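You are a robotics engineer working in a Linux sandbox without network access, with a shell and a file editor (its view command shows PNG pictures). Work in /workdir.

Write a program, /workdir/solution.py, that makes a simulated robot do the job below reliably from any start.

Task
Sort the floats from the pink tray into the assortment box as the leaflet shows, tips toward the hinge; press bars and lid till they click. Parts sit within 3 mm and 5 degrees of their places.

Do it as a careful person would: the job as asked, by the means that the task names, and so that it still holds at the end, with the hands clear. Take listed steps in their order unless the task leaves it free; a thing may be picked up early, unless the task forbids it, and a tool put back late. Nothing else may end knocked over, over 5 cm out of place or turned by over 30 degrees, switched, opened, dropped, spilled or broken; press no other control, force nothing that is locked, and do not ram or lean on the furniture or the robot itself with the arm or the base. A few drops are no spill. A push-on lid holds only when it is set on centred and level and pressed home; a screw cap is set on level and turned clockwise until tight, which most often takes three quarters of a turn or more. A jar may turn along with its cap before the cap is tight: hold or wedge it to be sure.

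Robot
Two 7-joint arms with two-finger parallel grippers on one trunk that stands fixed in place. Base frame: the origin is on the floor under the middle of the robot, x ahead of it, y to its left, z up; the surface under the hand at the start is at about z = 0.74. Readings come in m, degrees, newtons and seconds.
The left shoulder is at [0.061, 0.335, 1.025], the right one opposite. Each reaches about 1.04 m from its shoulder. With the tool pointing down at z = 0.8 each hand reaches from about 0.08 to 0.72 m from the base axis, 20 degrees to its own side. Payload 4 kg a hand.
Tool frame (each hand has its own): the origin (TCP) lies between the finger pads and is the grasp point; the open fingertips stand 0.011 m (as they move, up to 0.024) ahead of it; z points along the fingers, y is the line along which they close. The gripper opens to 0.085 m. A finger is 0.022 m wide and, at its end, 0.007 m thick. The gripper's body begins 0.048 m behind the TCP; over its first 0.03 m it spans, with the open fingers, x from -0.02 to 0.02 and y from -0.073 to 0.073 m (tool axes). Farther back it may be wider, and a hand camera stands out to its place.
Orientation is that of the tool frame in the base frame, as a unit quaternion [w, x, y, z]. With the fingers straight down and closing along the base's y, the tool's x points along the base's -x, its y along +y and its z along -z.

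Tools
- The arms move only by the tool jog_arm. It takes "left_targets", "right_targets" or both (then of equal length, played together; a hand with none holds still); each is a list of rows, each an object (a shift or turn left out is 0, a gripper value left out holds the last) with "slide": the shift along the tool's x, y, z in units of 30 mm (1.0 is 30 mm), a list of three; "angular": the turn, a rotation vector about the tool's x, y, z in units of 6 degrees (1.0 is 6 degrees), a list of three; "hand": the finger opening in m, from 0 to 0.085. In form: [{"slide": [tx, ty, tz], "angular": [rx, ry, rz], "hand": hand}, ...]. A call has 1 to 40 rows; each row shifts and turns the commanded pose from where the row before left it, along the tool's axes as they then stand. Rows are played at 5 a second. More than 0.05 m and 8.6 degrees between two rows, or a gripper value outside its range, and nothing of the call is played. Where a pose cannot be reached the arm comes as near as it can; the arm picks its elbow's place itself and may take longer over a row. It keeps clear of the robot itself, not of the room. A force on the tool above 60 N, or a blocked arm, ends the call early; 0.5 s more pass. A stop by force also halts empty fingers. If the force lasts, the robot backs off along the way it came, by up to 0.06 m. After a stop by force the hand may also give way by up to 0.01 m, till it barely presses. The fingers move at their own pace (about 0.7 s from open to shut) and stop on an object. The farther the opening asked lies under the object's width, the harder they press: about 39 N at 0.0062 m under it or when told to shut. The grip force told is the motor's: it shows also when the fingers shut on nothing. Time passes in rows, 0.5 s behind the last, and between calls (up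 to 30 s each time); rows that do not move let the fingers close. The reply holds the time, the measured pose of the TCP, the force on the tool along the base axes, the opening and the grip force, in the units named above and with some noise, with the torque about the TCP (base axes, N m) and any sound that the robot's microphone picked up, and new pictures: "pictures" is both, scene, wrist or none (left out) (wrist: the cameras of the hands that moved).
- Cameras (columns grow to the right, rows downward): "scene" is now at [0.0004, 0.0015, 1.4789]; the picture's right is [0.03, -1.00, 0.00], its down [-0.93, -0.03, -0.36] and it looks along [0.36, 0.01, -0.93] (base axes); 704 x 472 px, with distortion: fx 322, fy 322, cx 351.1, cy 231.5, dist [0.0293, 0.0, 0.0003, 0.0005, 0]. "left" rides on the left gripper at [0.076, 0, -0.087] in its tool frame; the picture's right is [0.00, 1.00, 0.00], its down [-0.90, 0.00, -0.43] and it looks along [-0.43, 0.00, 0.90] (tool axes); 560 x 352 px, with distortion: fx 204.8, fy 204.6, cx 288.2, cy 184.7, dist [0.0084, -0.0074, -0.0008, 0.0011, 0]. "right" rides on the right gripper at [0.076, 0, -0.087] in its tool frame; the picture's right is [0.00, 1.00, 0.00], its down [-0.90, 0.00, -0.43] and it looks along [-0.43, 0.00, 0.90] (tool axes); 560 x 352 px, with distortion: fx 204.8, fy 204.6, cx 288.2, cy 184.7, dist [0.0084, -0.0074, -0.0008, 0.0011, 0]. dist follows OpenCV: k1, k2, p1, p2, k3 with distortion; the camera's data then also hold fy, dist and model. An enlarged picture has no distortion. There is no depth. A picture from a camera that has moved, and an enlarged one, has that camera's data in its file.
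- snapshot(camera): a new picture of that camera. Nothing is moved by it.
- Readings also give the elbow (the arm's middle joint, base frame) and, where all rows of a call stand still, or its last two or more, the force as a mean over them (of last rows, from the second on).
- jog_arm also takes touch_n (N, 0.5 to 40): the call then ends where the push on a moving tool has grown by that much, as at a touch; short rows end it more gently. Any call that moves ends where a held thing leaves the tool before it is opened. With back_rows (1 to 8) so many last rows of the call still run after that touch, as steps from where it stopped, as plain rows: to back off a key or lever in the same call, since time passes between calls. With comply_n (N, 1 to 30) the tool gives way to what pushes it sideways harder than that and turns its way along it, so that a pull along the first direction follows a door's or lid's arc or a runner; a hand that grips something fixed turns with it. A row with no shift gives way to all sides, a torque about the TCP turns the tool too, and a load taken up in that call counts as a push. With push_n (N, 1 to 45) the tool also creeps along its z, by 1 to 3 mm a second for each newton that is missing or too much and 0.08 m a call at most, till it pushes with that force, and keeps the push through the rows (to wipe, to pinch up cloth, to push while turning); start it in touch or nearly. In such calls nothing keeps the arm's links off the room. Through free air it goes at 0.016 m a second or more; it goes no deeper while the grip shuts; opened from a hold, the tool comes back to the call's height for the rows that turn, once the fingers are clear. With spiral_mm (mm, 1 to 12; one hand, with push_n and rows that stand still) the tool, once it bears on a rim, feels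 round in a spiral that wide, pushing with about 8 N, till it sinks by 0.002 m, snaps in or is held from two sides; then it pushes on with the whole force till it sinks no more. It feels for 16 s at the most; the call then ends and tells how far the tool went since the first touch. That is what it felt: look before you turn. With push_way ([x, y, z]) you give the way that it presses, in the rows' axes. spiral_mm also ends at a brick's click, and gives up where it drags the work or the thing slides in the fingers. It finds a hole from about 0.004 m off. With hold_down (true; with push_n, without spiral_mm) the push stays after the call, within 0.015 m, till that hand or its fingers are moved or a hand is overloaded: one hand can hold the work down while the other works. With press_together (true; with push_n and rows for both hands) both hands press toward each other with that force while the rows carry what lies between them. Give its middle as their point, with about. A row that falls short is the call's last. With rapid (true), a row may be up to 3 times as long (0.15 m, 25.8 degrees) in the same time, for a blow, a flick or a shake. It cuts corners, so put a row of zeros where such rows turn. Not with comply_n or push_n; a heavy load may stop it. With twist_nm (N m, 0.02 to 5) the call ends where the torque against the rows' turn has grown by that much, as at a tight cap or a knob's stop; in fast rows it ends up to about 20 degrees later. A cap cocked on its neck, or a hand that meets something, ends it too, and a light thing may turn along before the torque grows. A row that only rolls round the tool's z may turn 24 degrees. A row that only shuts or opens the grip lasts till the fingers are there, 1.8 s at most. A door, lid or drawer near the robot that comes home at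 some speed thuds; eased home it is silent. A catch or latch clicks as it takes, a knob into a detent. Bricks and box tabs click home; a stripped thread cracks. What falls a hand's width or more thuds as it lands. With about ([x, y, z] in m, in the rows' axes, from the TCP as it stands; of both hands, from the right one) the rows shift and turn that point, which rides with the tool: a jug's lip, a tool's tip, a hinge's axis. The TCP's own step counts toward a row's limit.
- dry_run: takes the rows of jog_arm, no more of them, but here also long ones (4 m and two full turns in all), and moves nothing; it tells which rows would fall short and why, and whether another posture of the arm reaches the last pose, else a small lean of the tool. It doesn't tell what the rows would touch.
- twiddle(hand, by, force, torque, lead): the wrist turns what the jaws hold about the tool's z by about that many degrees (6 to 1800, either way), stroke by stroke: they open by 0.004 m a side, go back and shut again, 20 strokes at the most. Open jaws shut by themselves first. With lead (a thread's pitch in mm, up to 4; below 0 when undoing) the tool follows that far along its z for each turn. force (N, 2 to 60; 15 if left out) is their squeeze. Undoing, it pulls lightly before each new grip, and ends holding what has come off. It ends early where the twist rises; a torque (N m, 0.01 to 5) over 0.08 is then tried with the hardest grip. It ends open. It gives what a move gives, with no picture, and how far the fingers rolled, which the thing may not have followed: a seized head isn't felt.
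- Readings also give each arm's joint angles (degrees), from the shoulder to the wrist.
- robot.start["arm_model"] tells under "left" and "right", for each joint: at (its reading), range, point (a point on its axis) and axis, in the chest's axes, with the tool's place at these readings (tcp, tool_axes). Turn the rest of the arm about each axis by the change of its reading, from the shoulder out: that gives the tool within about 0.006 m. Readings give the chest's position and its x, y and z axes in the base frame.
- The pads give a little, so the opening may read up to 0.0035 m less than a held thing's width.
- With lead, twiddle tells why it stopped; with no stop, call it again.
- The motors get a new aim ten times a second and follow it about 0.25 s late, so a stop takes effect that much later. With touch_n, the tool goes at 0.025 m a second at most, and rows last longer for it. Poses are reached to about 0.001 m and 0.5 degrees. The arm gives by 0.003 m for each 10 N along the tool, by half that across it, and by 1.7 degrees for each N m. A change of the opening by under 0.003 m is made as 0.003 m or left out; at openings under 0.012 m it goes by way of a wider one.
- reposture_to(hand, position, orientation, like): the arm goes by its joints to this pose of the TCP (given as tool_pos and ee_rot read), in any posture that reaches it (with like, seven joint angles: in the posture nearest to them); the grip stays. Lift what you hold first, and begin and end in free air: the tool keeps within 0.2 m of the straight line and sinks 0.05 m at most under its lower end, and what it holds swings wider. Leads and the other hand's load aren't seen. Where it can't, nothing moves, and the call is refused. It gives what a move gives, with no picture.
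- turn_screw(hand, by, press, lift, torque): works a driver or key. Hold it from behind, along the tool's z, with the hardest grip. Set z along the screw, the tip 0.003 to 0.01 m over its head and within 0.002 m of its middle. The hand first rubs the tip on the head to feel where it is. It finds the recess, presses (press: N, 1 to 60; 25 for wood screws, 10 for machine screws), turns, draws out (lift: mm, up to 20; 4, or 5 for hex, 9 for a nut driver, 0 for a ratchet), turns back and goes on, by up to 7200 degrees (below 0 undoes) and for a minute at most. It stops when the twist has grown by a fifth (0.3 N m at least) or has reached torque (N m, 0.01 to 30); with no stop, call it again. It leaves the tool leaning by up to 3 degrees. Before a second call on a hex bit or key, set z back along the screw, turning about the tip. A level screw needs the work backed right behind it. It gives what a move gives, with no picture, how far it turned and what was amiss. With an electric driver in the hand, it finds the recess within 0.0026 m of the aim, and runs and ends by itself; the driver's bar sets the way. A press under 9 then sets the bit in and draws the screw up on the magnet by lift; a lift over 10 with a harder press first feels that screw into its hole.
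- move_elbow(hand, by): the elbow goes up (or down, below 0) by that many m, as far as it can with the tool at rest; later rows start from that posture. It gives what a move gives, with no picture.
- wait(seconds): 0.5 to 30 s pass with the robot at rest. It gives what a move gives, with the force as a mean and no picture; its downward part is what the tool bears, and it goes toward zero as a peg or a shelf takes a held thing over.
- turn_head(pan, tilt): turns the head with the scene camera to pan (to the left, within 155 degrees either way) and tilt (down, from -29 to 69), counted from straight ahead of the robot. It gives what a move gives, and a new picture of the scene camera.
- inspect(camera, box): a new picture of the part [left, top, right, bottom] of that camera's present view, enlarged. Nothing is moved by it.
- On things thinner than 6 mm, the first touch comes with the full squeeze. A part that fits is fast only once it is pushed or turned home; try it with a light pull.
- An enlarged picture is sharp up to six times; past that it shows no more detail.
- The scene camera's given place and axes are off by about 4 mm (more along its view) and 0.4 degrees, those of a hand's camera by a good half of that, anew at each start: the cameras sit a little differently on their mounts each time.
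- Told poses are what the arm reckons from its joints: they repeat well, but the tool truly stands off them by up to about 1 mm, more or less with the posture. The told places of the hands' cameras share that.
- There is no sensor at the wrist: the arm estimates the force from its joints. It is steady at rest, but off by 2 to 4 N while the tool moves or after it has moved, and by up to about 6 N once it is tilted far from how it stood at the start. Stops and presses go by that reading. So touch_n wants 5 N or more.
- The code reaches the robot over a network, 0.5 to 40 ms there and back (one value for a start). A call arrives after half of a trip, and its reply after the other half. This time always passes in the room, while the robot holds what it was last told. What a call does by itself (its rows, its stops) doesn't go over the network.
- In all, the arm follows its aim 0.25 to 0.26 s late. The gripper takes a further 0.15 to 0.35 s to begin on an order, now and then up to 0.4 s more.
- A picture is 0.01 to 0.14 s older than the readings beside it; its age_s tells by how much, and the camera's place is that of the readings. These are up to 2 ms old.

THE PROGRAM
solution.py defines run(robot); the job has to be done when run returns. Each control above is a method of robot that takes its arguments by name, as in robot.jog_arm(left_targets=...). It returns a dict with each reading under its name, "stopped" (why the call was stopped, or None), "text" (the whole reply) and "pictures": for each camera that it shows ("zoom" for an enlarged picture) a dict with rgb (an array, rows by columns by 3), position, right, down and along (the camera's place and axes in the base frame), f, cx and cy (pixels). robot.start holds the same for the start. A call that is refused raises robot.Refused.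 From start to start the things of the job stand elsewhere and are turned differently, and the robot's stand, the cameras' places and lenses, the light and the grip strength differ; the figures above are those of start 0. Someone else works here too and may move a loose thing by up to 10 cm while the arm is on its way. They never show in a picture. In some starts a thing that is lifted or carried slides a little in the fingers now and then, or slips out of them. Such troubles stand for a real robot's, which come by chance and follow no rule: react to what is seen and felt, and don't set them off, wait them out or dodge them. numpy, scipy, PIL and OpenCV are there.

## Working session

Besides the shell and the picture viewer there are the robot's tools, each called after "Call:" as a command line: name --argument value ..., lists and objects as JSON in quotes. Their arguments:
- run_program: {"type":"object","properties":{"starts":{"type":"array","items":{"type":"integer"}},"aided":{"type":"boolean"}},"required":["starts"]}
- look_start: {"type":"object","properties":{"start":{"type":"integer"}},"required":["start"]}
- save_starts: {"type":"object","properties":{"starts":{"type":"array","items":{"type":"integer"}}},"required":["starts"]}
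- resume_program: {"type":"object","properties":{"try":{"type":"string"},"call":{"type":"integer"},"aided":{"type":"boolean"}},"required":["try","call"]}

Start 0 reads:
t: 0.0
left_tool_pos: [0.4378, 0.4654, 1.0888]
left_ee_rot: [0.0, -0.001, 1.0, 0.0]
left_contact_force: [0.0, 0.0, 0.0]
left_ft_torque: [0.0, 0.0, 0.0]
left_width: 0.0853
left_finger_force: 0.0
left_joint angles: [7.6, 13.2, 35.7, 85.6, -7.7, 83.7, -151.9]
left_elbow: [0.1591, 0.3231, 1.434]
right_tool_pos: [0.3767, -0.0049, 1.0698]
right_ee_rot: [0.001, 0.0, 1.0, 0.001]
right_contact_force: [0.0, 0.0, 0.0]
right_ft_torque: [0.0, 0.0, 0.0]
right_width: 0.0853
right_finger_force: 0.1
right_joint angles: [45.1, 19.7, -0.7, 77.9, 0.3, 82.3, 134.1]
right_elbow: [0.1641, -0.233, 1.4211]
chest position: [0.0, -0.0, 1.0248]
chest axes: [[1.0, 0.0, 0.0], [0.0, 1.0, 0.0], [0.0, 0.0, 1.0]]
head pan, tilt: [1.6, 68.7]
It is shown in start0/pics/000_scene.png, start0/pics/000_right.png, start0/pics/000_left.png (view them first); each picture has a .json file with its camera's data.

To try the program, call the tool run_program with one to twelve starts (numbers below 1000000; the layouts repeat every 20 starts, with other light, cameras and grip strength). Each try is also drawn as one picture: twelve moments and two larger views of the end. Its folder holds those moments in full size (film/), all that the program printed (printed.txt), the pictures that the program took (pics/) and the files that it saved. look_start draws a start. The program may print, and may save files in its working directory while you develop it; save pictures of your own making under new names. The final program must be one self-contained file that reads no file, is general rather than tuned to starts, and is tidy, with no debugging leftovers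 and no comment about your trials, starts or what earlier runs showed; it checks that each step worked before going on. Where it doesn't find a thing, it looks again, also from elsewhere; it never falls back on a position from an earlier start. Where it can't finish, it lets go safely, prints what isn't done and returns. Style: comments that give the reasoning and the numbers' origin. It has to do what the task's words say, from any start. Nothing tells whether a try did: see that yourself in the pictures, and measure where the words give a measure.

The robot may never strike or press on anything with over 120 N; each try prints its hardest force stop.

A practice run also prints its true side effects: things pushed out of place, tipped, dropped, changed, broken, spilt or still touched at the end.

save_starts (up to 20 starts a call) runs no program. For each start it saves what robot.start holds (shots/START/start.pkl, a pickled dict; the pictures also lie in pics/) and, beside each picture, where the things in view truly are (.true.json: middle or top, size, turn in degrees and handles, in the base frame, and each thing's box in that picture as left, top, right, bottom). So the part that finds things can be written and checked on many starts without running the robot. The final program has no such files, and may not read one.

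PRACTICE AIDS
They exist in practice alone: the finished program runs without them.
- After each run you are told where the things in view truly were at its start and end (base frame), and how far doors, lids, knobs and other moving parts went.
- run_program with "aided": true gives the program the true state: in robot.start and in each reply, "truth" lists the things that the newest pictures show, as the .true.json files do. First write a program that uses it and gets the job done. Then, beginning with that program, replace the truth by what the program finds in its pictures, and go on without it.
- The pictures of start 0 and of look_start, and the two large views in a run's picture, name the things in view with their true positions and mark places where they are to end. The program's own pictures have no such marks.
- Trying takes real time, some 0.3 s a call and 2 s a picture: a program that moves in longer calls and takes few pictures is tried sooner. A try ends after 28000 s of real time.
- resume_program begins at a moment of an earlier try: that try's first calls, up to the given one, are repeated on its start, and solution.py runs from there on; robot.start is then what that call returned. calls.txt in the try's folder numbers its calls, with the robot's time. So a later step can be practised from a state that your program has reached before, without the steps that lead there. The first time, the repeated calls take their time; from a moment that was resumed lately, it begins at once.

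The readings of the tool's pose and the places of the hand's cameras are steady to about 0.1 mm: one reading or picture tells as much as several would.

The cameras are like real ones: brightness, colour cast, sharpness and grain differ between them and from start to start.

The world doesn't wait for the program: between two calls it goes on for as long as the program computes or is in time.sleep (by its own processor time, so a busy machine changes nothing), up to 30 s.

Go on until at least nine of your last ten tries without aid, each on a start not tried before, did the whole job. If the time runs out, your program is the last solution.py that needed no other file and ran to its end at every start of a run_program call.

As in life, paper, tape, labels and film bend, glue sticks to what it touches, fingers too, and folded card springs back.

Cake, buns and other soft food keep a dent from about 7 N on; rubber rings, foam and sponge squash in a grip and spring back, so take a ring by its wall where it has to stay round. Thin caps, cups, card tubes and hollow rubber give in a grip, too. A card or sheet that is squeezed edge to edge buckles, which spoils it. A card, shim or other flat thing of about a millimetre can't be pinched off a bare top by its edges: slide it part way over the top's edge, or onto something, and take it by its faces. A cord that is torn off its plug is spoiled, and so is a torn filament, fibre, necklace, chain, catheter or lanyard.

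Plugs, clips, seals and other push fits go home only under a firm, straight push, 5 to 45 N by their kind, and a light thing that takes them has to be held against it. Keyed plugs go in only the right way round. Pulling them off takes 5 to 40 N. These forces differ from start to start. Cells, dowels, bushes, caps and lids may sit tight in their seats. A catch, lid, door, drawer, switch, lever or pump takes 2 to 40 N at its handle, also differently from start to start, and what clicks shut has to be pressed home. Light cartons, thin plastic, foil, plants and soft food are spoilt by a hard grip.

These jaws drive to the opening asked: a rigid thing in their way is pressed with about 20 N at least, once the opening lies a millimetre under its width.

```bash
cd /workdir; ls -laR . | head -50; cat start0/pics/*.json
```

```text
.:
total 16
drwxr-xr-x  4 agent agent 4096 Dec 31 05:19 .
drwxr-xr-x 22 root  root  4096 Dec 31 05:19 ..
drwxr-xr-x  2 agent agent 4096 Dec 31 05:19 pics
drwxr-xr-x  3 agent agent 4096 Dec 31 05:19 start0

./pics:
total 8
drwxr-xr-x 2 agent agent 4096 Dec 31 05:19 .
drwxr-xr-x 4 agent agent 4096 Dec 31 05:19 ..

./start0:
total 12
drwxr-xr-x 3 agent agent 4096 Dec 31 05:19 .
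drwxr-xr-x 4 agent agent 4096 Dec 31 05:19 ..
drwxr-xr-x 2 agent agent 4096 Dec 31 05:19 pics

./start0/pics:
total 1036
drwxr-xr-x 2 agent agent   4096 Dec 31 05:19 .
drwxr-xr-x 3 agent agent   4096 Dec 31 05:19 ..
-rw-r--r-- 1 agent agent    272 Jan  1  1970 000_left.json
-rw-r--r-- 1 agent agent 286182 Jan  1  1970 000_left.png
-rw-r--r-- 1 agent agent    269 Jan  1  1970 000_right.json
-rw-r--r-- 1 agent agent 310806 Jan  1  1970 000_right.png
-rw-r--r-- 1 agent agent    271 Jan  1  1970 000_scene.json
-rw-r--r-- 1 agent agent 438578 Jan  1  1970 000_scene.png
{"position": [0.3613, 0.4656, 1.1762], "right": [-0.0036, 1.0, -0.0001], "down": [0.903, 0.0033, 0.4297], "along": [0.4297, 0.0014, -0.903], "f": 204.8, "cx": 288.2, "cy": 184.7, "fy": 204.6, "dist": [0.0084, -0.0074, -0.0008, 0.0011, 0], "model": "radial", "age_s": 0.08}{"position": [0.3009, -0.0042, 1.1557], "right": [-0.0004, 1.0, 0.001], "down": [0.902, -0.0, 0.4318], "along": [0.4318, 0.001, -0.902], "f": 204.8, "cx": 288.2, "cy": 184.7, "fy": 204.6, "dist": [0.0084, -0.0074, -0.0008, 0.0011, 0], "model": "radial", "age_s": 0.087}{"position": [0.0004, 0.0015, 1.4789], "right": [0.0271, -0.9996, 0.0], "down": [-0.9315, -0.0252, -0.363], "along": [0.3629, 0.0098, -0.9318], "f": 322.0, "cx": 351.1, "cy": 231.5, "fy": 322.0, "dist": [0.0293, 0.0, 0.0003, 0.0005, 0], "model": "radial", "age_s": 0.084}
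```

View /workdir/start0/pics/000_scene.png

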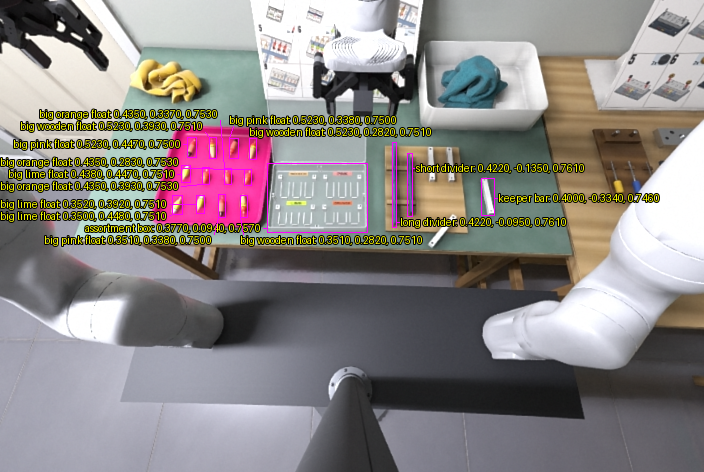

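View /workdir/start0/pics/000_right.png

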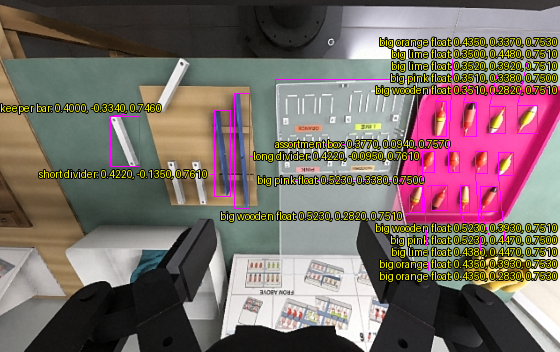

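View /workdir/start0/pics/000_left.png

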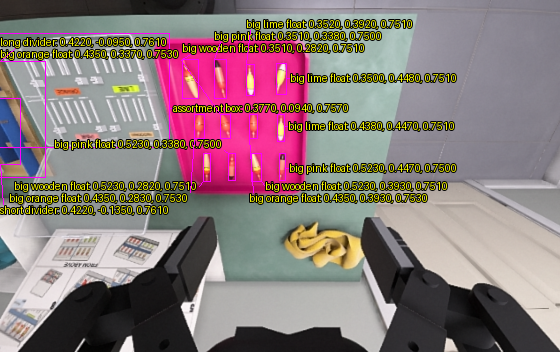

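Call:
save_starts --starts '[0,1,2,3,4,5,6,7,8,9,10,11,12,13,14,15,16,17,18,19]'

```text
shots/0: start.pkl, pics/000_scene.true.json, pics/000_right.true.json, pics/000_left.true.json
shots/1: start.pkl, pics/000_scene.true.json, pics/000_right.true.json, pics/000_left.true.json
shots/2: start.pkl, pics/000_scene.true.json, pics/000_right.true.json, pics/000_left.true.json
shots/3: start.pkl, pics/000_scene.true.json, pics/000_right.true.json, pics/000_left.true.json
shots/4: start.pkl, pics/000_scene.true.json, pics/000_right.true.json, pics/000_left.true.json
shots/5: start.pkl, pics/000_scene.true.json, pics/000_right.true.json, pics/000_left.true.json
shots/6: start.pkl, pics/000_scene.true.json, pics/000_right.true.json, pics/000_left.true.json
shots/7: start.pkl, pics/000_scene.true.json, pics/000_right.true.json, pics/000_left.true.json
shots/8: start.pkl, pics/000_scene.true.json, pics/000_right.true.json, pics/000_left.true.json
shots/9: start.pkl, pics/000_scene.true.json, pics/000_right.true.json, pics/000_left.true.json
shots/10: start.pkl, pics/000_scene.true.json, pics/000_right.true.json, pics/000_left.true.json
shots/11: start.pkl, pics/000_scene.true.json, pics/000_right.true.json, pics/000_left.true.json
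shots/12: start.pkl, pics/000_scene.true.json, pics/000_right.true.json, pics/000_left.true.json
shots/13: start.pkl, pics/000_scene.true.json, pics/000_right.true.json, pics/000_left.true.json
shots/14: start.pkl, pics/000_scene.true.json, pics/000_right.true.json, pics/000_left.true.json
shots/15: start.pkl, pics/000_scene.true.json, pics/000_right.true.json, pics/000_left.true.json
shots/16: start.pkl, pics/000_scene.true.json, pics/000_right.true.json, pics/000_left.true.json
shots/17: start.pkl, pics/000_scene.true.json, pics/000_right.true.json, pics/000_left.true.json
shots/18: start.pkl, pics/000_scene.true.json, pics/000_right.true.json, pics/000_left.true.json
shots/19: start.pkl, pics/000_scene.true.json, pics/000_right.true.json, pics/000_left.true.json
```

Call:
look_start --start 1

```text
t: 0.0
left_tool_pos: [0.4738, 0.2655, 1.0424]
left_ee_rot: [0.0, 0.0, 1.0, 0.0]
left_contact_force: [0.0, 0.0, 0.0]
left_ft_torque: [0.0, 0.0, 0.0]
left_width: 0.0851
left_finger_force: 0.0
left_joint angles: [-16.6, 19.3, -35.2, 87.6, 11.2, 76.7, 160.3]
left_elbow: [0.1879, 0.375, 1.4229]
right_tool_pos: [0.4535, -0.0725, 1.0868]
right_ee_rot: [0.0, -0.001, 1.0, 0.0]
right_contact_force: [0.0, 0.0, 0.0]
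right_ft_torque: [0.0, 0.0, 0.0]
right_width: 0.0851
right_finger_force: 0.0
right_joint angles: [23.4, 22.8, -15.5, 71.2, 6.0, 86.8, 142.0]
right_elbow: [0.2109, -0.271, 1.4131]
chest position: [0.0, 0.0, 1.0249]
chest axes: [[1.0, 0.0, 0.0], [0.0, 1.0, 0.0], [0.0, 0.0, 1.0]]
head pan, tilt: [2.9, 56.2]
pictures: runs/002_start1/pics/000_scene.png, runs/002_start1/pics/000_right.png, runs/002_start1/pics/000_left.png
```

```bash
cd /workdir; ls -R shots/0; python3 -c "
import json
d=json.load(open('shots/0/pics/000_scene.true.json'))
print(type(d))
for k in (d if isinstance(d,list) else d.items()): print(k)
import pickle
s=pickle.load(open('shots/0/start.pkl','rb'))
for k,v in s.items():
    if k!='pictures': print(k, v)
print({k:(v if k!='rgb' else v.shape) for k,v in s['pictures']['scene'].items()})
"; nproc; free -g; python3 -c "import cv2,scipy,numpy;print(cv2.__version__,scipy.__version__,numpy.__version__)"; pip list 2>/dev/null
```

```text
shots/0:
pics
start.pkl

shots/0/pics:
000_left.json
000_left.png
000_left.true.json
000_right.json
000_right.png
000_right.true.json
000_scene.json
000_scene.png
000_scene.true.json
<class 'dict'>
('time_s', 0.0)
('things', [{'name': 'assortment box', 'centre': [0.377, 0.094, 0.757], 'size': [0.237, 0.178, 0.034], 'yaw': -88.0, 'tilt': 0, 'foot_top_z': [0.74, 0.774], 'box': [267, 163, 367, 232]}, {'name': 'big wooden float', 'centre': [0.523, 0.282, 0.751], 'size': [0.065, 0.015, 0.015], 'yaw': -7.0, 'tilt': 4, 'foot_top_z': [0.742, 0.761], 'box': [249, 138, 256, 159]}, {'name': 'big wooden float', 'centre': [0.523, 0.393, 0.751], 'size': [0.065, 0.015, 0.015], 'yaw': 13.0, 'tilt': 4, 'foot_top_z': [0.742, 0.761], 'box': [209, 137, 216, 158]}, {'name': 'big wooden float', 'centre': [0.351, 0.282, 0.751], 'size': [0.065, 0.015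, 0.015], 'yaw': -169.0, 'tilt': 4, 'foot_top_z': [0.742, 0.761], 'box': [240, 195, 247, 217]}, {'name': 'big pink float', 'centre': [0.523, 0.338, 0.75], 'size': [0.064, 0.012, 0.012], 'yaw': 170.0, 'tilt': 0, 'foot_top_z': [0.744, 0.757], 'box': [229, 138, 238, 158]}, {'name': 'big pink float', 'centre': [0.523, 0.447, 0.75], 'size': [0.064, 0.012, 0.012], 'yaw': -7.0, 'tilt': 0, 'foot_top_z': [0.744, 0.757], 'box': [187, 137, 196, 157]}, {'name': 'big pink float', 'centre': [0.351, 0.338, 0.75], 'size': [0.064, 0.012, 0.012], 'yaw': 7.0, 'tilt': 0, 'foot_top_z': [0.744, 0.757], 'box': [218, 194, 225, 217]}, {'name': 'big lime float', 'centre': [0.438, 0.447, 0.751], 'size': [0.051, 0.013, 0.013], 'yaw': 177.0, 'tilt': 4, 'foot_top_z': [0.743, 0.759], 'box': [181, 165, 190, 182]}, {'name': 'big lime float', 'centre': [0.352, 0.392, 0.751], 'size': [0.051, 0.013, 0.013], 'yaw': 178.0, 'tilt': 4, 'foot_top_z': [0.743, 0.759], 'box': [196, 195, 204, 213]}, {'name': 'big lime float', 'centre': [0.35, 0.448, 0.751], 'size': [0.051, 0.013, 0.013], 'yaw': -16.0, 'tilt': 4, 'foot_top_z': [0.743, 0.759], 'box': [172, 195, 182, 214]}, {'name': 'big orange float', 'centre': [0.435, 0.393, 0.753], 'size': [0.046, 0.017, 0.017], 'yaw': -3.0, 'tilt': 7, 'foot_top_z': [0.742, 0.764], 'box': [202, 167, 209, 184]}, {'name': 'big orange float', 'centre': [0.435, 0.283, 0.753], 'size': [0.046, 0.017, 0.017], 'yaw': -13.0, 'tilt': 7, 'foot_top_z': [0.742, 0.764], 'box': [244, 169, 251, 185]}, {'name': 'big orange float', 'centre': [0.435, 0.337, 0.753], 'size': [0.046, 0.017, 0.017], 'yaw': 14.0, 'tilt': 7, 'foot_top_z': [0.742, 0.764], 'box': [224, 168, 231, 184]}, {'name': 'long divider', 'centre': [0.422, -0.095, 0.761], 'size': [0.229, 0.003, 0.027], 'yaw': 0.0, 'tilt': 0, 'foot_top_z':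 [0.748, 0.775], 'box': [392, 142, 396, 227]}, {'name': 'short divider', 'centre': [0.422, -0.135, 0.761], 'size': [0.169, 0.003, 0.027], 'yaw': 0.0, 'tilt': 0, 'foot_top_z': [0.748, 0.775], 'box': [407, 153, 412, 216]}, {'name': 'keeper bar', 'centre': [0.4, -0.334, 0.746], 'size': [0.1, 0.012, 0.012], 'yaw': -176.0, 'tilt': 0, 'foot_top_z': [0.74, 0.752], 'box': [481, 178, 494, 215]}])
stopped None
text t: 0.0
left_tool_pos: [0.4378, 0.4654, 1.0888]
left_ee_rot: [0.0, -0.001, 1.0, 0.0]
left_contact_force: [0.0, 0.0, 0.0]
left_ft_torque: [0.0, 0.0, 0.0]
left_width: 0.0853
left_finger_force: 0.0
left_joint angles: [7.6, 13.2, 35.7, 85.6, -7.7, 83.7, -151.9]
left_elbow: [0.1591, 0.3231, 1.434]
right_tool_pos: [0.3767, -0.0049, 1.0698]
right_ee_rot: [0.001, 0.0, 1.0, 0.001]
right_contact_force: [0.0, 0.0, 0.0]
right_ft_torque: [0.0, 0.0, 0.0]
right_width: 0.0853
right_finger_force: 0.1
right_joint angles: [45.1, 19.7, -0.7, 77.9, 0.3, 82.3, 134.1]
right_elbow: [0.1641, -0.233, 1.4211]
chest position: [0.0, -0.0, 1.0248]
chest axes: [[1.0, 0.0, 0.0], [0.0, 1.0, 0.0], [0.0, 0.0, 1.0]]
head pan, tilt: [1.6, 68.7]
t 0.0
left_tool_pos [0.4378, 0.4654, 1.0888]
left_ee_rot [0.0, -0.001, 1.0, 0.0]
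left_contact_force [0.0, 0.0, 0.0]
left_ft_torque [0.0, 0.0, 0.0]
left_width 0.0853
left_finger_force 0.0
left_joint angles [7.6, 13.2, 35.7, 85.6, -7.7, 83.7, -151.9]
left_elbow [0.1591, 0.3231, 1.434]
right_tool_pos [0.3767, -0.0049, 1.0698]
right_ee_rot [0.001, 0.0, 1.0, 0.001]
right_contact_force [0.0, 0.0, 0.0]
right_ft_torque [0.0, 0.0, 0.0]
right_width 0.0853
right_finger_force 0.1
right_joint angles [45.1, 19.7, -0.7, 77.9, 0.3, 82.3, 134.1]
right_elbow [0.1641, -0.233, 1.4211]
chest position [0.0, -0.0, 1.0248]
chest axes [[1.0, 0.0, 0.0], [0.0, 1.0, 0.0], [0.0, 0.0, 1.0]]
head pan, tilt [1.6, 68.7]
arm_model {'left': {'at': [7.57, 13.17, 35.68, 85.59, -7.67, 83.72, -151.91], 'range': [[-175.0, 175.0], [-126.0, 126.0], [-175.0, 175.0], [2.0, 145.0], [-175.0, 175.0], [-117.0, 117.0], [-175.0, 175.0]], 'point': [[0.06, 0.33, -0.1284], [0.0607, 0.3353, 0.0], [0.1091, 0.3353, 0.2049], [0.1595, 0.3234, 0.4089], [0.3449, 0.4158, 0.3851], [0.4377, 0.4655, 0.3735], [0.4377, 0.4654, 0.2061]], 'axis': [[0.0, 0.0, -1.0], [0.1317, 0.9913, 0.0], [0.2258, -0.03, 0.9737], [-0.456, 0.88, 0.1328], [0.8757, 0.4703, -0.1097], [-0.4731, 0.881, 0.0002], [-0.0004, 0.0001, -1.0]], 'slides': [False, False, False, False, False, False, False], 'tcp': [0.4377, 0.4654, 0.064], 'tool_axes': [[-1.0, -0.0026, 0.0004], [-0.0026, 1.0, 0.0001], [-0.0004, 0.0001, -1.0]]}, 'right': {'at': [45.1, 19.7, -0.75, 77.93, 0.29, 82.27, 134.13], 'range': [[-175.0, 175.0], [-126.0, 126.0], [-175.0, 175.0], [2.0, 145.0], [-175.0, 175.0], [-117.0, 117.0], [-175.0, 175.0]], 'point': [[0.06, -0.33, -0.1284], [0.0638, -0.3338, 0.0], [0.1184, -0.2881, 0.1981], [0.1639, -0.2334, 0.3962], [0.3032, -0.0808, 0.3685], [0.3762, -0.0053, 0.3545], [0.3764, -0.0051, 0.187]], 'axis': [[0.0, 0.0, 1.0], [-0.7083, 0.7059, 0.0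], [-0.2379, -0.2387, -0.9415], [-0.7169, 0.6972, 0.0044], [-0.6906, -0.711, 0.1327], [-0.7174, 0.6967, -0.0006], [-0.0017, -0.0009, 1.0]], 'slides': [False, False, False, False, False, False, False], 'tcp': [0.3766, -0.0049, 0.045], 'tool_axes': [[-1.0, 0.0006, -0.0017], [0.0006, 1.0, 0.0009], [0.0017, 0.0009, -1.0]]}}
{'position': array([4.0000e-04, 1.5000e-03, 1.4789e+00]), 'right': array([ 0.0271, -0.9996,  0.    ]), 'down': array([-0.9315, -0.0252, -0.363 ]), 'along': array([ 0.3629,  0.0098, -0.9318]), 'f': 322.0, 'cx': 351.1, 'cy': 231.5, 'fy': 322.0, 'dist': array([0.0293, 0.    , 0.0003, 0.0005, 0.    ]), 'model': 'radial', 'age_s': 0.084, 'rgb': (472, 704, 3)}
2
               total        used        free      shared  buff/cache   available
Mem:               3           0           3           0           0           3
Swap:              0           0           0
4.12.0 1.16.1 2.3.5
```

View /workdir/runs/002_start1/pics/000_scene.png

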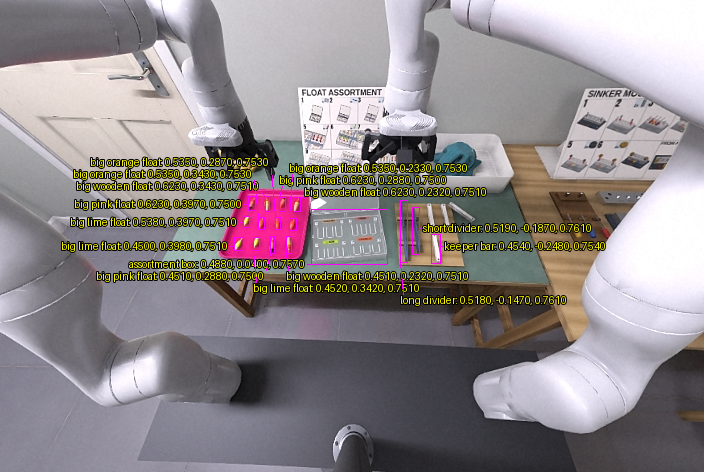

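```bash
cd /workdir; cat > mont.py <<'E'
import cv2,numpy as np,json,pickle
for g in range(2):
    ims=[]
    for i in range(g*10,g*10+10):
        s=pickle.load(open(f'shots/{i}/start.pkl','rb'))
        im=s['pictures']['scene']['rgb'][40:340,100:620,::-1].copy()
        cv2.putText(im,str(i),(5,25),0,1,(0,0,255),2)
        ims.append(im)
    ims+= [ims[0]*0]*2
    cv2.imwrite(f'pics/m{g}.png',np.vstack([np.hstack(ims[r*3:r*3+3]) for r in range(4)]))
for i in range(20):
    print('---',i)
    T={}
    for c in ['scene','left','right']:
        for t in json.load(open(f'shots/{i}/pics/000_{c}.true.json'))['things']:
            T[(t['name'],tuple(t['centre']))]=t
    for t in T.values():
        if 'float' not in t['name']: print(t['name'],t['centre'],t['size'],t['yaw'],t['tilt'],t['foot_top_z'], {k:v for k,v in t.items() if k not in ('name','centre','size','yaw','tilt','foot_top_z','box')})
    from collections import Counter
    print(Counter((t['name'],tuple(t['size'])) for t in T.values() if 'float' in t['name']))
E
python3 mont.py
```

```text
--- 0
assortment box [0.377, 0.094, 0.757] [0.237, 0.178, 0.034] -88.0 0 [0.74, 0.774] {}
long divider [0.422, -0.095, 0.761] [0.229, 0.003, 0.027] 0.0 0 [0.748, 0.775] {}
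short divider [0.422, -0.135, 0.761] [0.169, 0.003, 0.027] 0.0 0 [0.748, 0.775] {}
keeper bar [0.4, -0.334, 0.746] [0.1, 0.012, 0.012] -176.0 0 [0.74, 0.752] {}
Counter({('big wooden float', (0.065, 0.015, 0.015)): 3, ('big pink float', (0.064, 0.012, 0.012)): 3, ('big lime float', (0.051, 0.013, 0.013)): 3, ('big orange float', (0.046, 0.017, 0.017)): 3})
--- 1
assortment box [0.488, 0.04, 0.757] [0.237, 0.178, 0.034] -82.0 0 [0.74, 0.774] {}
long divider [0.518, -0.147, 0.761] [0.229, 0.003, 0.027] 1.0 0 [0.748, 0.775] {}
short divider [0.519, -0.187, 0.761] [0.169, 0.003, 0.027] 1.0 0 [0.748, 0.775] {}
keeper bar [0.454, -0.248, 0.754] [0.1, 0.012, 0.012] 1.0 0 [0.748, 0.76] {}
Counter({('big wooden float', (0.065, 0.015, 0.015)): 3, ('big pink float', (0.064, 0.012, 0.012)): 3, ('big lime float', (0.051, 0.013, 0.013)): 3, ('big orange float', (0.046, 0.017, 0.017)): 3})
--- 2
assortment box [0.472, 0.11, 0.757] [0.237, 0.178, 0.034] 9.0 0 [0.74, 0.774] {}
long divider [0.472, -0.095, 0.761] [0.229, 0.003, 0.027] 0.0 0 [0.748, 0.775] {}
short divider [0.472, -0.135, 0.761] [0.169, 0.003, 0.027] 0.0 0 [0.748, 0.775] {}
keeper bar [0.418, -0.394, 0.746] [0.1, 0.012, 0.012] 83.0 0 [0.74, 0.752] {}
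Counter({('big wooden float', (0.065, 0.015, 0.015)): 3, ('big pink float', (0.064, 0.012, 0.012)): 3, ('big lime float', (0.051, 0.013, 0.013)): 3, ('big orange float', (0.046, 0.017, 0.017)): 3})
--- 3
assortment box [0.392, 0.093, 0.757] [0.237, 0.178, 0.034] -86.0 0 [0.74, 0.774] {}
long divider [0.422, -0.095, 0.761] [0.229, 0.003, 0.027] 0.0 0 [0.748, 0.775] {}
short divider [0.422, -0.135, 0.761] [0.169, 0.003, 0.027] 0.0 0 [0.748, 0.775] {}
keeper bar [0.357, -0.195, 0.754] [0.1, 0.012, 0.012] 0.0 0 [0.748, 0.76] {}
Counter({('big wooden float', (0.065, 0.015, 0.015)): 3, ('big pink float', (0.064, 0.012, 0.012)): 3, ('big lime float', (0.051, 0.013, 0.013)): 3, ('big orange float', (0.046, 0.017, 0.017)): 3})
--- 4
assortment box [0.483, 0.02, 0.757] [0.237, 0.178, 0.034] -94.0 0 [0.74, 0.774] {}
long divider [0.522, -0.145, 0.761] [0.229, 0.003, 0.027] 0.0 0 [0.748, 0.775] {}
short divider [0.522, -0.185, 0.761] [0.169, 0.003, 0.027] 0.0 0 [0.748, 0.775] {}
keeper bar [0.424, -0.3, 0.754] [0.1, 0.012, 0.012] -94.0 0 [0.748, 0.76] {}
Counter({('big wooden float', (0.065, 0.015, 0.015)): 3, ('big pink float', (0.064, 0.012, 0.012)): 3, ('big lime float', (0.051, 0.013, 0.013)): 3, ('big orange float', (0.046, 0.017, 0.017)): 3})
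--- 5
assortment box [0.433, 0.043, 0.757] [0.237, 0.178, 0.034] -91.0 0 [0.74, 0.774] {}
long divider [0.472, -0.145, 0.761] [0.229, 0.003, 0.027] 0.0 0 [0.748, 0.775] {}
short divider [0.472, -0.185, 0.761] [0.169, 0.003, 0.027] 0.0 0 [0.748, 0.775] {}
keeper bar [0.528, -0.423, 0.746] [0.1, 0.012, 0.012] -1.0 0 [0.74, 0.752] {}
Counter({('big wooden float', (0.065, 0.015, 0.015)): 3, ('big pink float', (0.064, 0.012, 0.012)): 3, ('big lime float', (0.051, 0.013, 0.013)): 3, ('big orange float', (0.046, 0.017, 0.017)): 3})
--- 6
assortment box [0.439, 0.011, 0.757] [0.237, 0.178, 0.034] -7.0 0 [0.74, 0.774] {}
long divider [0.422, -0.145, 0.761] [0.229, 0.003, 0.027] 0.0 0 [0.748, 0.775] {}
short divider [0.422, -0.185, 0.761] [0.169, 0.003, 0.027] 0.0 0 [0.748, 0.775] {}
keeper bar [0.519, -0.433, 0.746] [0.1, 0.012, 0.012] -32.0 0 [0.74, 0.752] {}
Counter({('big wooden float', (0.065, 0.015, 0.015)): 3, ('big pink float', (0.064, 0.012, 0.012)): 3, ('big lime float', (0.051, 0.013, 0.013)): 3, ('big orange float', (0.046, 0.017, 0.017)): 3})
--- 7
assortment box [0.502, 0.029, 0.757] [0.237, 0.178, 0.034] -84.0 0 [0.74, 0.774] {}
long divider [0.522, -0.145, 0.761] [0.229, 0.003, 0.027] 0.0 0 [0.748, 0.775] {}
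short divider [0.522, -0.185, 0.761] [0.169, 0.003, 0.027] 0.0 0 [0.748, 0.775] {}
keeper bar [0.671, -0.33, 0.746] [0.1, 0.012, 0.012] 94.0 0 [0.74, 0.752] {}
Counter({('big wooden float', (0.065, 0.015, 0.015)): 3, ('big pink float', (0.064, 0.012, 0.012)): 3, ('big lime float', (0.051, 0.013, 0.013)): 3, ('big orange float', (0.046, 0.017, 0.017)): 3})
--- 8
assortment box [0.419, -0.03, 0.757] [0.237, 0.178, 0.034] -91.0 0 [0.74, 0.774] {}
long divider [0.472, -0.195, 0.761] [0.229, 0.003, 0.027] 0.0 0 [0.748, 0.775] {}
short divider [0.472, -0.235, 0.761] [0.169, 0.003, 0.027] 0.0 0 [0.748, 0.775] {}
keeper bar [0.348, -0.262, 0.754] [0.1, 0.012, 0.012] -84.0 0 [0.748, 0.76] {}
Counter({('big wooden float', (0.065, 0.015, 0.015)): 3, ('big pink float', (0.064, 0.012, 0.012)): 3, ('big lime float', (0.051, 0.013, 0.013)): 3, ('big orange float', (0.046, 0.017, 0.017)): 3})
--- 9
assortment box [0.477, 0.037, 0.757] [0.237, 0.178, 0.034] -87.0 0 [0.74, 0.774] {}
long divider [0.521, -0.14, 0.761] [0.229, 0.003, 0.027] 0.0 0 [0.748, 0.775] {}
short divider [0.521, -0.18, 0.761] [0.169, 0.003, 0.027] 0.0 0 [0.748, 0.775] {}
keeper bar [0.493, -0.371, 0.746] [0.1, 0.012, 0.012] 108.0 0 [0.74, 0.752] {}
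Counter({('big wooden float', (0.065, 0.015, 0.015)): 3, ('big pink float', (0.064, 0.012, 0.012)): 3, ('big lime float', (0.051, 0.013, 0.013)): 3, ('big orange float', (0.046, 0.017, 0.017)): 3})
--- 10
assortment box [0.456, 0.007, 0.757] [0.237, 0.178, 0.034] -5.0 0 [0.74, 0.774] {}
long divider [0.472, -0.195, 0.761] [0.229, 0.003, 0.027] 0.0 0 [0.748, 0.775] {}
short divider [0.472, -0.235, 0.761] [0.169, 0.003, 0.027] 0.0 0 [0.748, 0.775] {}
keeper bar [0.462, -0.49, 0.746] [0.1, 0.012, 0.012] 170.0 0 [0.74, 0.752] {}
Counter({('big wooden float', (0.065, 0.015, 0.015)): 3, ('big pink float', (0.064, 0.012, 0.012)): 3, ('big lime float', (0.051, 0.013, 0.013)): 3, ('big orange float', (0.046, 0.017, 0.017)): 3})
--- 11
assortment box [0.326, 0.073, 0.757] [0.237, 0.178, 0.034] -84.0 0 [0.74, 0.774] {}
long divider [0.372, -0.095, 0.761] [0.229, 0.003, 0.027] 0.0 0 [0.748, 0.775] {}
short divider [0.372, -0.135, 0.761] [0.169, 0.003, 0.027] 0.0 0 [0.748, 0.775] {}
keeper bar [0.309, -0.323, 0.746] [0.1, 0.012, 0.012] 158.0 0 [0.74, 0.752] {}
Counter({('big wooden float', (0.065, 0.015, 0.015)): 3, ('big pink float', (0.064, 0.012, 0.012)): 3, ('big lime float', (0.051, 0.013, 0.013)): 3, ('big orange float', (0.046, 0.017, 0.017)): 3})
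--- 12
assortment box [0.453, -0.001, 0.757] [0.237, 0.178, 0.034] -88.0 0 [0.74, 0.774] {}
long divider [0.472, -0.195, 0.761] [0.229, 0.003, 0.027] 0.0 0 [0.748, 0.775] {}
short divider [0.472, -0.235, 0.761] [0.169, 0.003, 0.027] 0.0 0 [0.748, 0.775] {}
keeper bar [0.459, -0.415, 0.746] [0.1, 0.012, 0.012] -163.0 0 [0.74, 0.752] {}
Counter({('big wooden float', (0.065, 0.015, 0.015)): 3, ('big pink float', (0.064, 0.012, 0.012)): 3, ('big lime float', (0.051, 0.013, 0.013)): 3, ('big orange float', (0.046, 0.017, 0.017)): 3})
--- 13
assortment box [0.485, 0.049, 0.757] [0.237, 0.178, 0.034] -2.0 0 [0.74, 0.774] {}
long divider [0.522, -0.145, 0.761] [0.229, 0.003, 0.027] 0.0 0 [0.748, 0.775] {}
short divider [0.522, -0.185, 0.761] [0.169, 0.003, 0.027] 0.0 0 [0.748, 0.775] {}
keeper bar [0.4, -0.322, 0.754] [0.1, 0.012, 0.012] 87.0 0 [0.748, 0.76] {}
Counter({('big wooden float', (0.065, 0.015, 0.015)): 3, ('big pink float', (0.064, 0.012, 0.012)): 3, ('big lime float', (0.051, 0.013, 0.013)): 3, ('big orange float', (0.046, 0.017, 0.017)): 3})
--- 14
assortment box [0.331, 0.045, 0.757] [0.237, 0.178, 0.034] -89.0 0 [0.74, 0.774] {}
long divider [0.372, -0.145, 0.761] [0.229, 0.003, 0.027] 0.0 0 [0.748, 0.775] {}
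short divider [0.372, -0.185, 0.761] [0.169, 0.003, 0.027] 0.0 0 [0.748, 0.775] {}
keeper bar [0.261, -0.353, 0.746] [0.1, 0.012, 0.012] 161.0 0 [0.74, 0.752] {}
Counter({('big wooden float', (0.065, 0.015, 0.015)): 3, ('big pink float', (0.064, 0.012, 0.012)): 3, ('big lime float', (0.051, 0.013, 0.013)): 3, ('big orange float', (0.046, 0.017, 0.017)): 3})
--- 15
assortment box [0.536, -0.012, 0.757] [0.237, 0.178, 0.034] -17.0 0 [0.74, 0.774] {}
long divider [0.522, -0.195, 0.761] [0.229, 0.003, 0.027] 0.0 0 [0.748, 0.775] {}
short divider [0.522, -0.235, 0.761] [0.169, 0.003, 0.027] 0.0 0 [0.748, 0.775] {}
keeper bar [0.529, -0.392, 0.75] [0.1, 0.012, 0.012] -161.0 12 [0.74, 0.761] {}
Counter({('big wooden float', (0.065, 0.015, 0.015)): 3, ('big pink float', (0.064, 0.012, 0.012)): 3, ('big lime float', (0.051, 0.013, 0.013)): 3, ('big orange float', (0.046, 0.017, 0.017)): 3})
--- 16
assortment box [0.43, 0.029, 0.757] [0.237, 0.178, 0.034] -83.0 0 [0.74, 0.774] {}
long divider [0.472, -0.145, 0.761] [0.229, 0.003, 0.027] 0.0 0 [0.748, 0.775] {}
short divider [0.472, -0.185, 0.761] [0.169, 0.003, 0.027] 0.0 0 [0.748, 0.775] {}
keeper bar [0.449, -0.35, 0.746] [0.1, 0.012, 0.012] -169.0 0 [0.74, 0.752] {}
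Counter({('big wooden float', (0.065, 0.015, 0.015)): 3, ('big pink float', (0.064, 0.012, 0.012)): 3, ('big lime float', (0.051, 0.013, 0.013)): 3, ('big orange float', (0.046, 0.017, 0.017)): 3})
--- 17
assortment box [0.451, 0.044, 0.757] [0.237, 0.178, 0.034] -87.0 0 [0.74, 0.774] {}
long divider [0.472, -0.145, 0.761] [0.229, 0.003, 0.027] 0.0 0 [0.748, 0.775] {}
short divider [0.472, -0.185, 0.761] [0.169, 0.003, 0.027] 0.0 0 [0.748, 0.775] {}
keeper bar [0.377, -0.424, 0.746] [0.1, 0.012, 0.012] 83.0 0 [0.74, 0.752] {}
Counter({('big wooden float', (0.065, 0.015, 0.015)): 3, ('big pink float', (0.064, 0.012, 0.012)): 3, ('big lime float', (0.051, 0.013, 0.013)): 3, ('big orange float', (0.046, 0.017, 0.017)): 3})
--- 18
assortment box [0.361, -0.006, 0.757] [0.237, 0.178, 0.034] -89.0 0 [0.74, 0.774] {}
long divider [0.42, -0.191, 0.761] [0.229, 0.003, 0.027] 1.0 0 [0.748, 0.775] {}
short divider [0.42, -0.231, 0.761] [0.169, 0.003, 0.027] 1.0 0 [0.748, 0.775] {}
keeper bar [0.524, -0.432, 0.746] [0.1, 0.012, 0.012] -154.0 0 [0.74, 0.752] {}
Counter({('big wooden float', (0.065, 0.015, 0.015)): 3, ('big pink float', (0.064, 0.012, 0.012)): 3, ('big lime float', (0.051, 0.013, 0.013)): 3, ('big orange float', (0.046, 0.017, 0.017)): 3})
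--- 19
assortment box [0.468, 0.029, 0.757] [0.237, 0.178, 0.034] 17.0 0 [0.74, 0.774] {}
long divider [0.476, -0.138, 0.761] [0.229, 0.003, 0.027] -3.0 0 [0.748, 0.775] {}
short divider [0.475, -0.178, 0.761] [0.169, 0.003, 0.027] -3.0 0 [0.748, 0.775] {}
keeper bar [0.41, -0.21, 0.754] [0.1, 0.012, 0.012] -6.0 0 [0.748, 0.76] {}
Counter({('big wooden float', (0.065, 0.015, 0.015)): 3, ('big pink float', (0.064, 0.012, 0.012)): 3, ('big lime float', (0.051, 0.013, 0.013)): 3, ('big orange float', (0.046, 0.017, 0.017)): 3})
```

View /workdir/pics/m0.png

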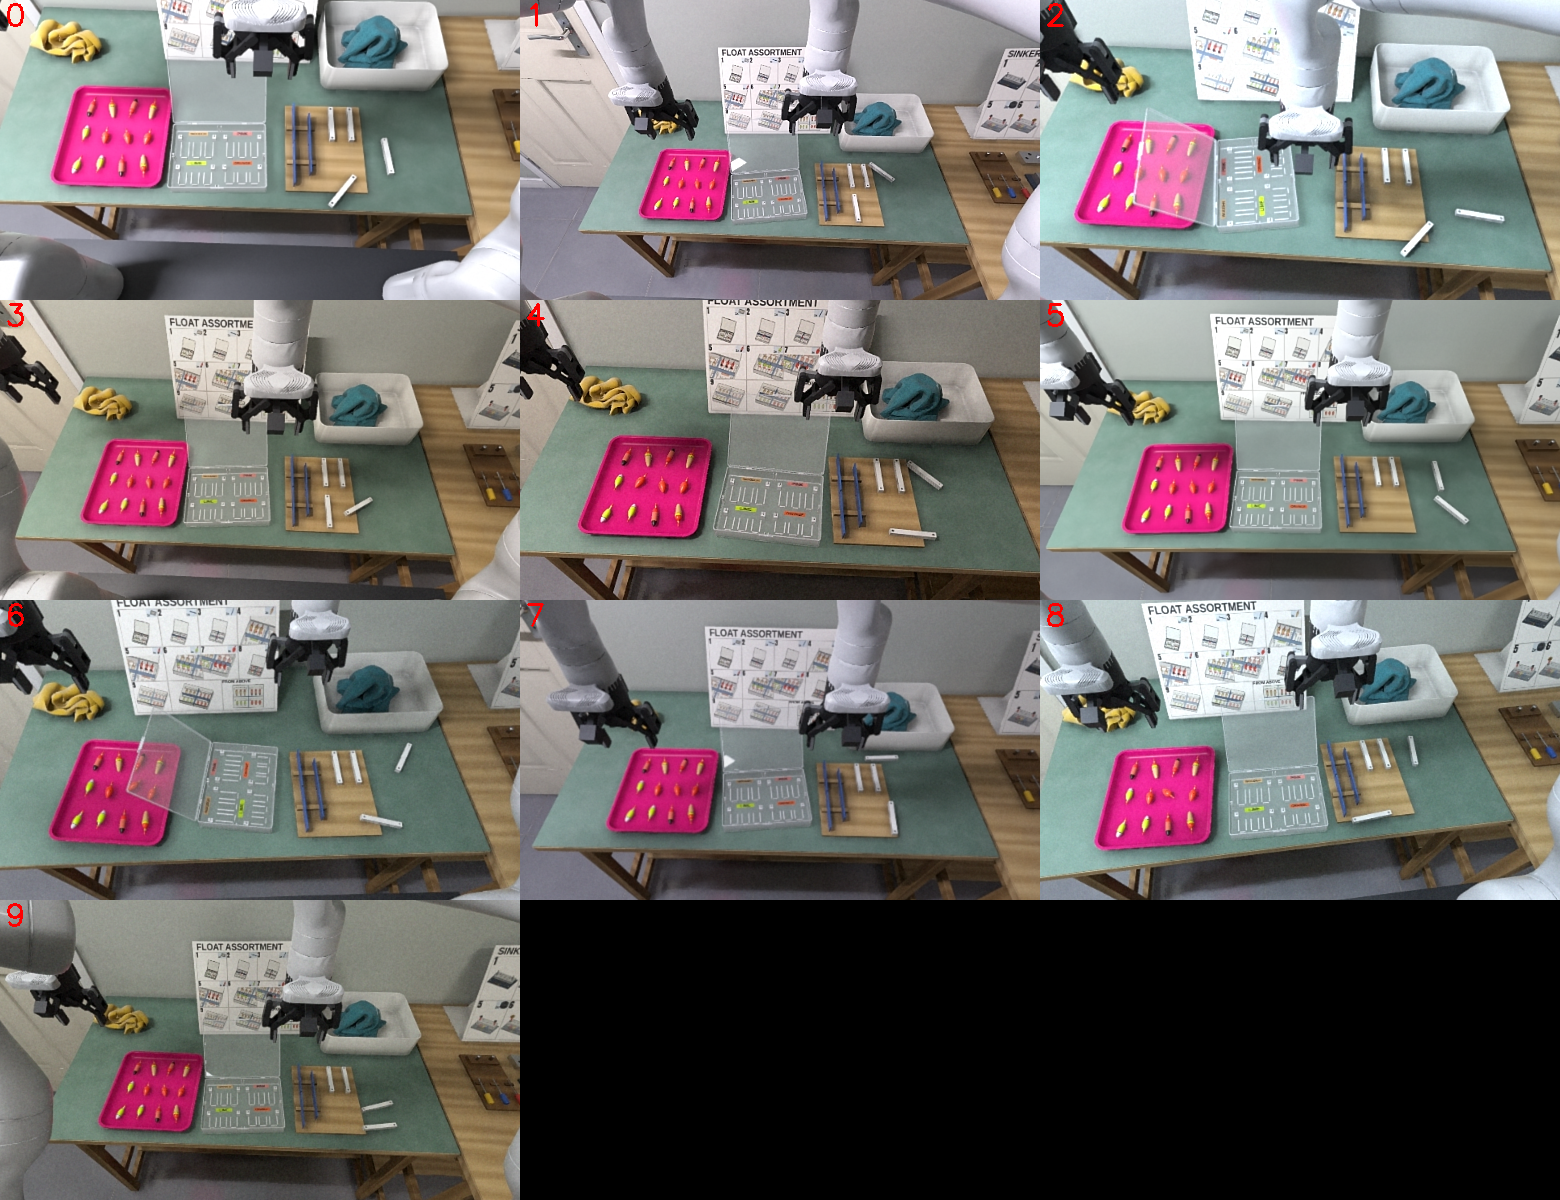

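View /workdir/pics/m1.png

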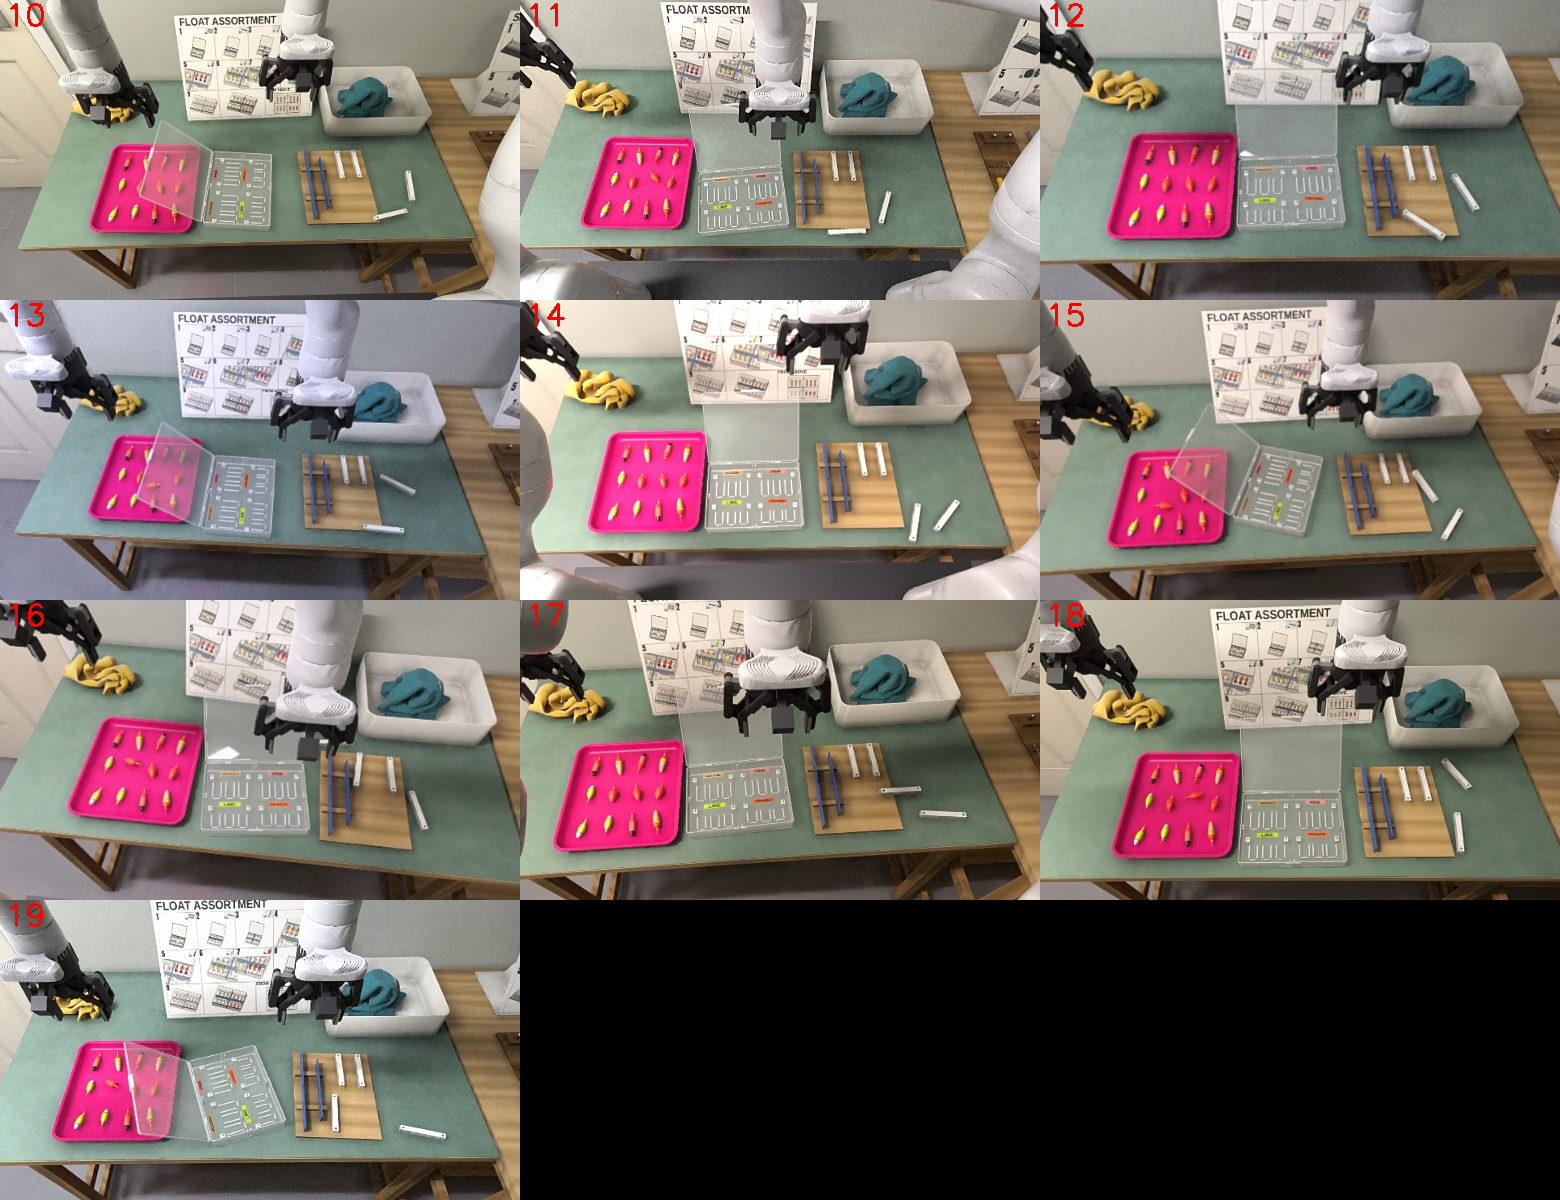

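```bash
cd /workdir; mkdir -p dev; cat > dev/base.py <<'E'
import numpy as np, cv2, pickle, json, time
from scipy.spatial.transform import Rotation as Rot

def Rq(q): return Rot.from_quat([q[1],q[2],q[3],q[0]]).as_matrix()
def Rz(a):
    a=np.radians(a); c,s=np.cos(a),np.sin(a); return np.array([[c,-s,0],[s,c,0],[0,0,1.]])
def Ry(a):
    a=np.radians(a); c,s=np.cos(a),np.sin(a); return np.array([[c,0,s],[0,1,0],[-s,0,c]])
def Rx(a):
    a=np.radians(a); c,s=np.cos(a),np.sin(a); return np.array([[1,0,0],[0,c,-s],[0,s,c]])
DOWN=np.diag([-1.,1,-1])
class B:
    def __init__(s,robot):
        s.r=robot; s.last=robot.start
    def pose(s,h):
        return np.array(s.last[h+'_tool_pos']),Rq(s.last[h+'_ee_rot'])
    def rows(s,p0,R0,p,R,step=0.04,ast=8):
        rv=Rot.from_matrix(R0.T@R).as_rotvec()
        n=int(max(1,np.ceil(np.linalg.norm(p-p0)/step),np.ceil(np.degrees(np.linalg.norm(rv))/ast)))
        out=[];Rc=R0
        for i in range(n):
            out.append(dict(slide=(Rc.T@(p-p0)/n/0.03).tolist(),angular=(np.degrees(rv)/n/6).tolist()))
            Rc=Rc@Rot.from_rotvec(rv/n).as_matrix()
        return out
    def go(s,h,p,R=None,hand=None,step=0.04,**kw):
        p0,R0=s.pose(h); R=R0 if R is None else R
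        rows=s.rows(p0,R0,np.array(p,float),R,step)
        if hand is not None: rows[0]['hand']=hand
        s.last=s.r.jog_arm(**{h+'_targets':rows},**kw)
        p1,R1=s.pose(h)
        print('go',h,np.round(p,4),'err',np.round((p1-p)*1000,1),np.round(np.degrees(Rot.from_matrix(R1@R.T).as_rotvec()),2),s.last['stopped'],s.last[h+'_contact_force'],s.last[h+'_joint angles'])
        return s.last
    def save(s,name,pic):
        pickle.dump(pic,open(name+'.pkl','wb'))
        cv2.imwrite(name+'.png',pic['rgb'][...,::-1])
    def zoom(s,name,cam,box):
        r=s.r.inspect(camera=cam,box=[int(b) for b in box]); s.save(name,r['pictures']['zoom']); return r
    def snap(s,name,cam):
        r=s.r.snapshot(camera=cam); s.save(name,r['pictures'][cam]); return r
E
cat dev/base.py > solution.py; cat >> solution.py <<'E'
def run(robot):
    b=B(robot)
    print(robot.start.get('truth'))
    b.go('right',[0.35,-0.35,1.05],DOWN)
    r=robot.turn_head(pan=5,tilt=45); b.save('sc',r['pictures']['scene'])
    print(r['text'])
    b.go('right',[0.50,0.07,1.12],Ry(-35)@DOWN)
    r=b.snap('w0','right')
    print(r['text'])
    for i in range(3):
        for j in range(3):
            r=b.zoom(f'z{i}{j}','right',[140+j*100,20+i*75,140+j*100+130,20+i*75+90])
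    print(r['text']); print({k:(v if k!='rgb' else v.shape) for k,v in r['pictures']['zoom'].items()})
    print(r.get('truth'))
E
```

```text
(no output)
```

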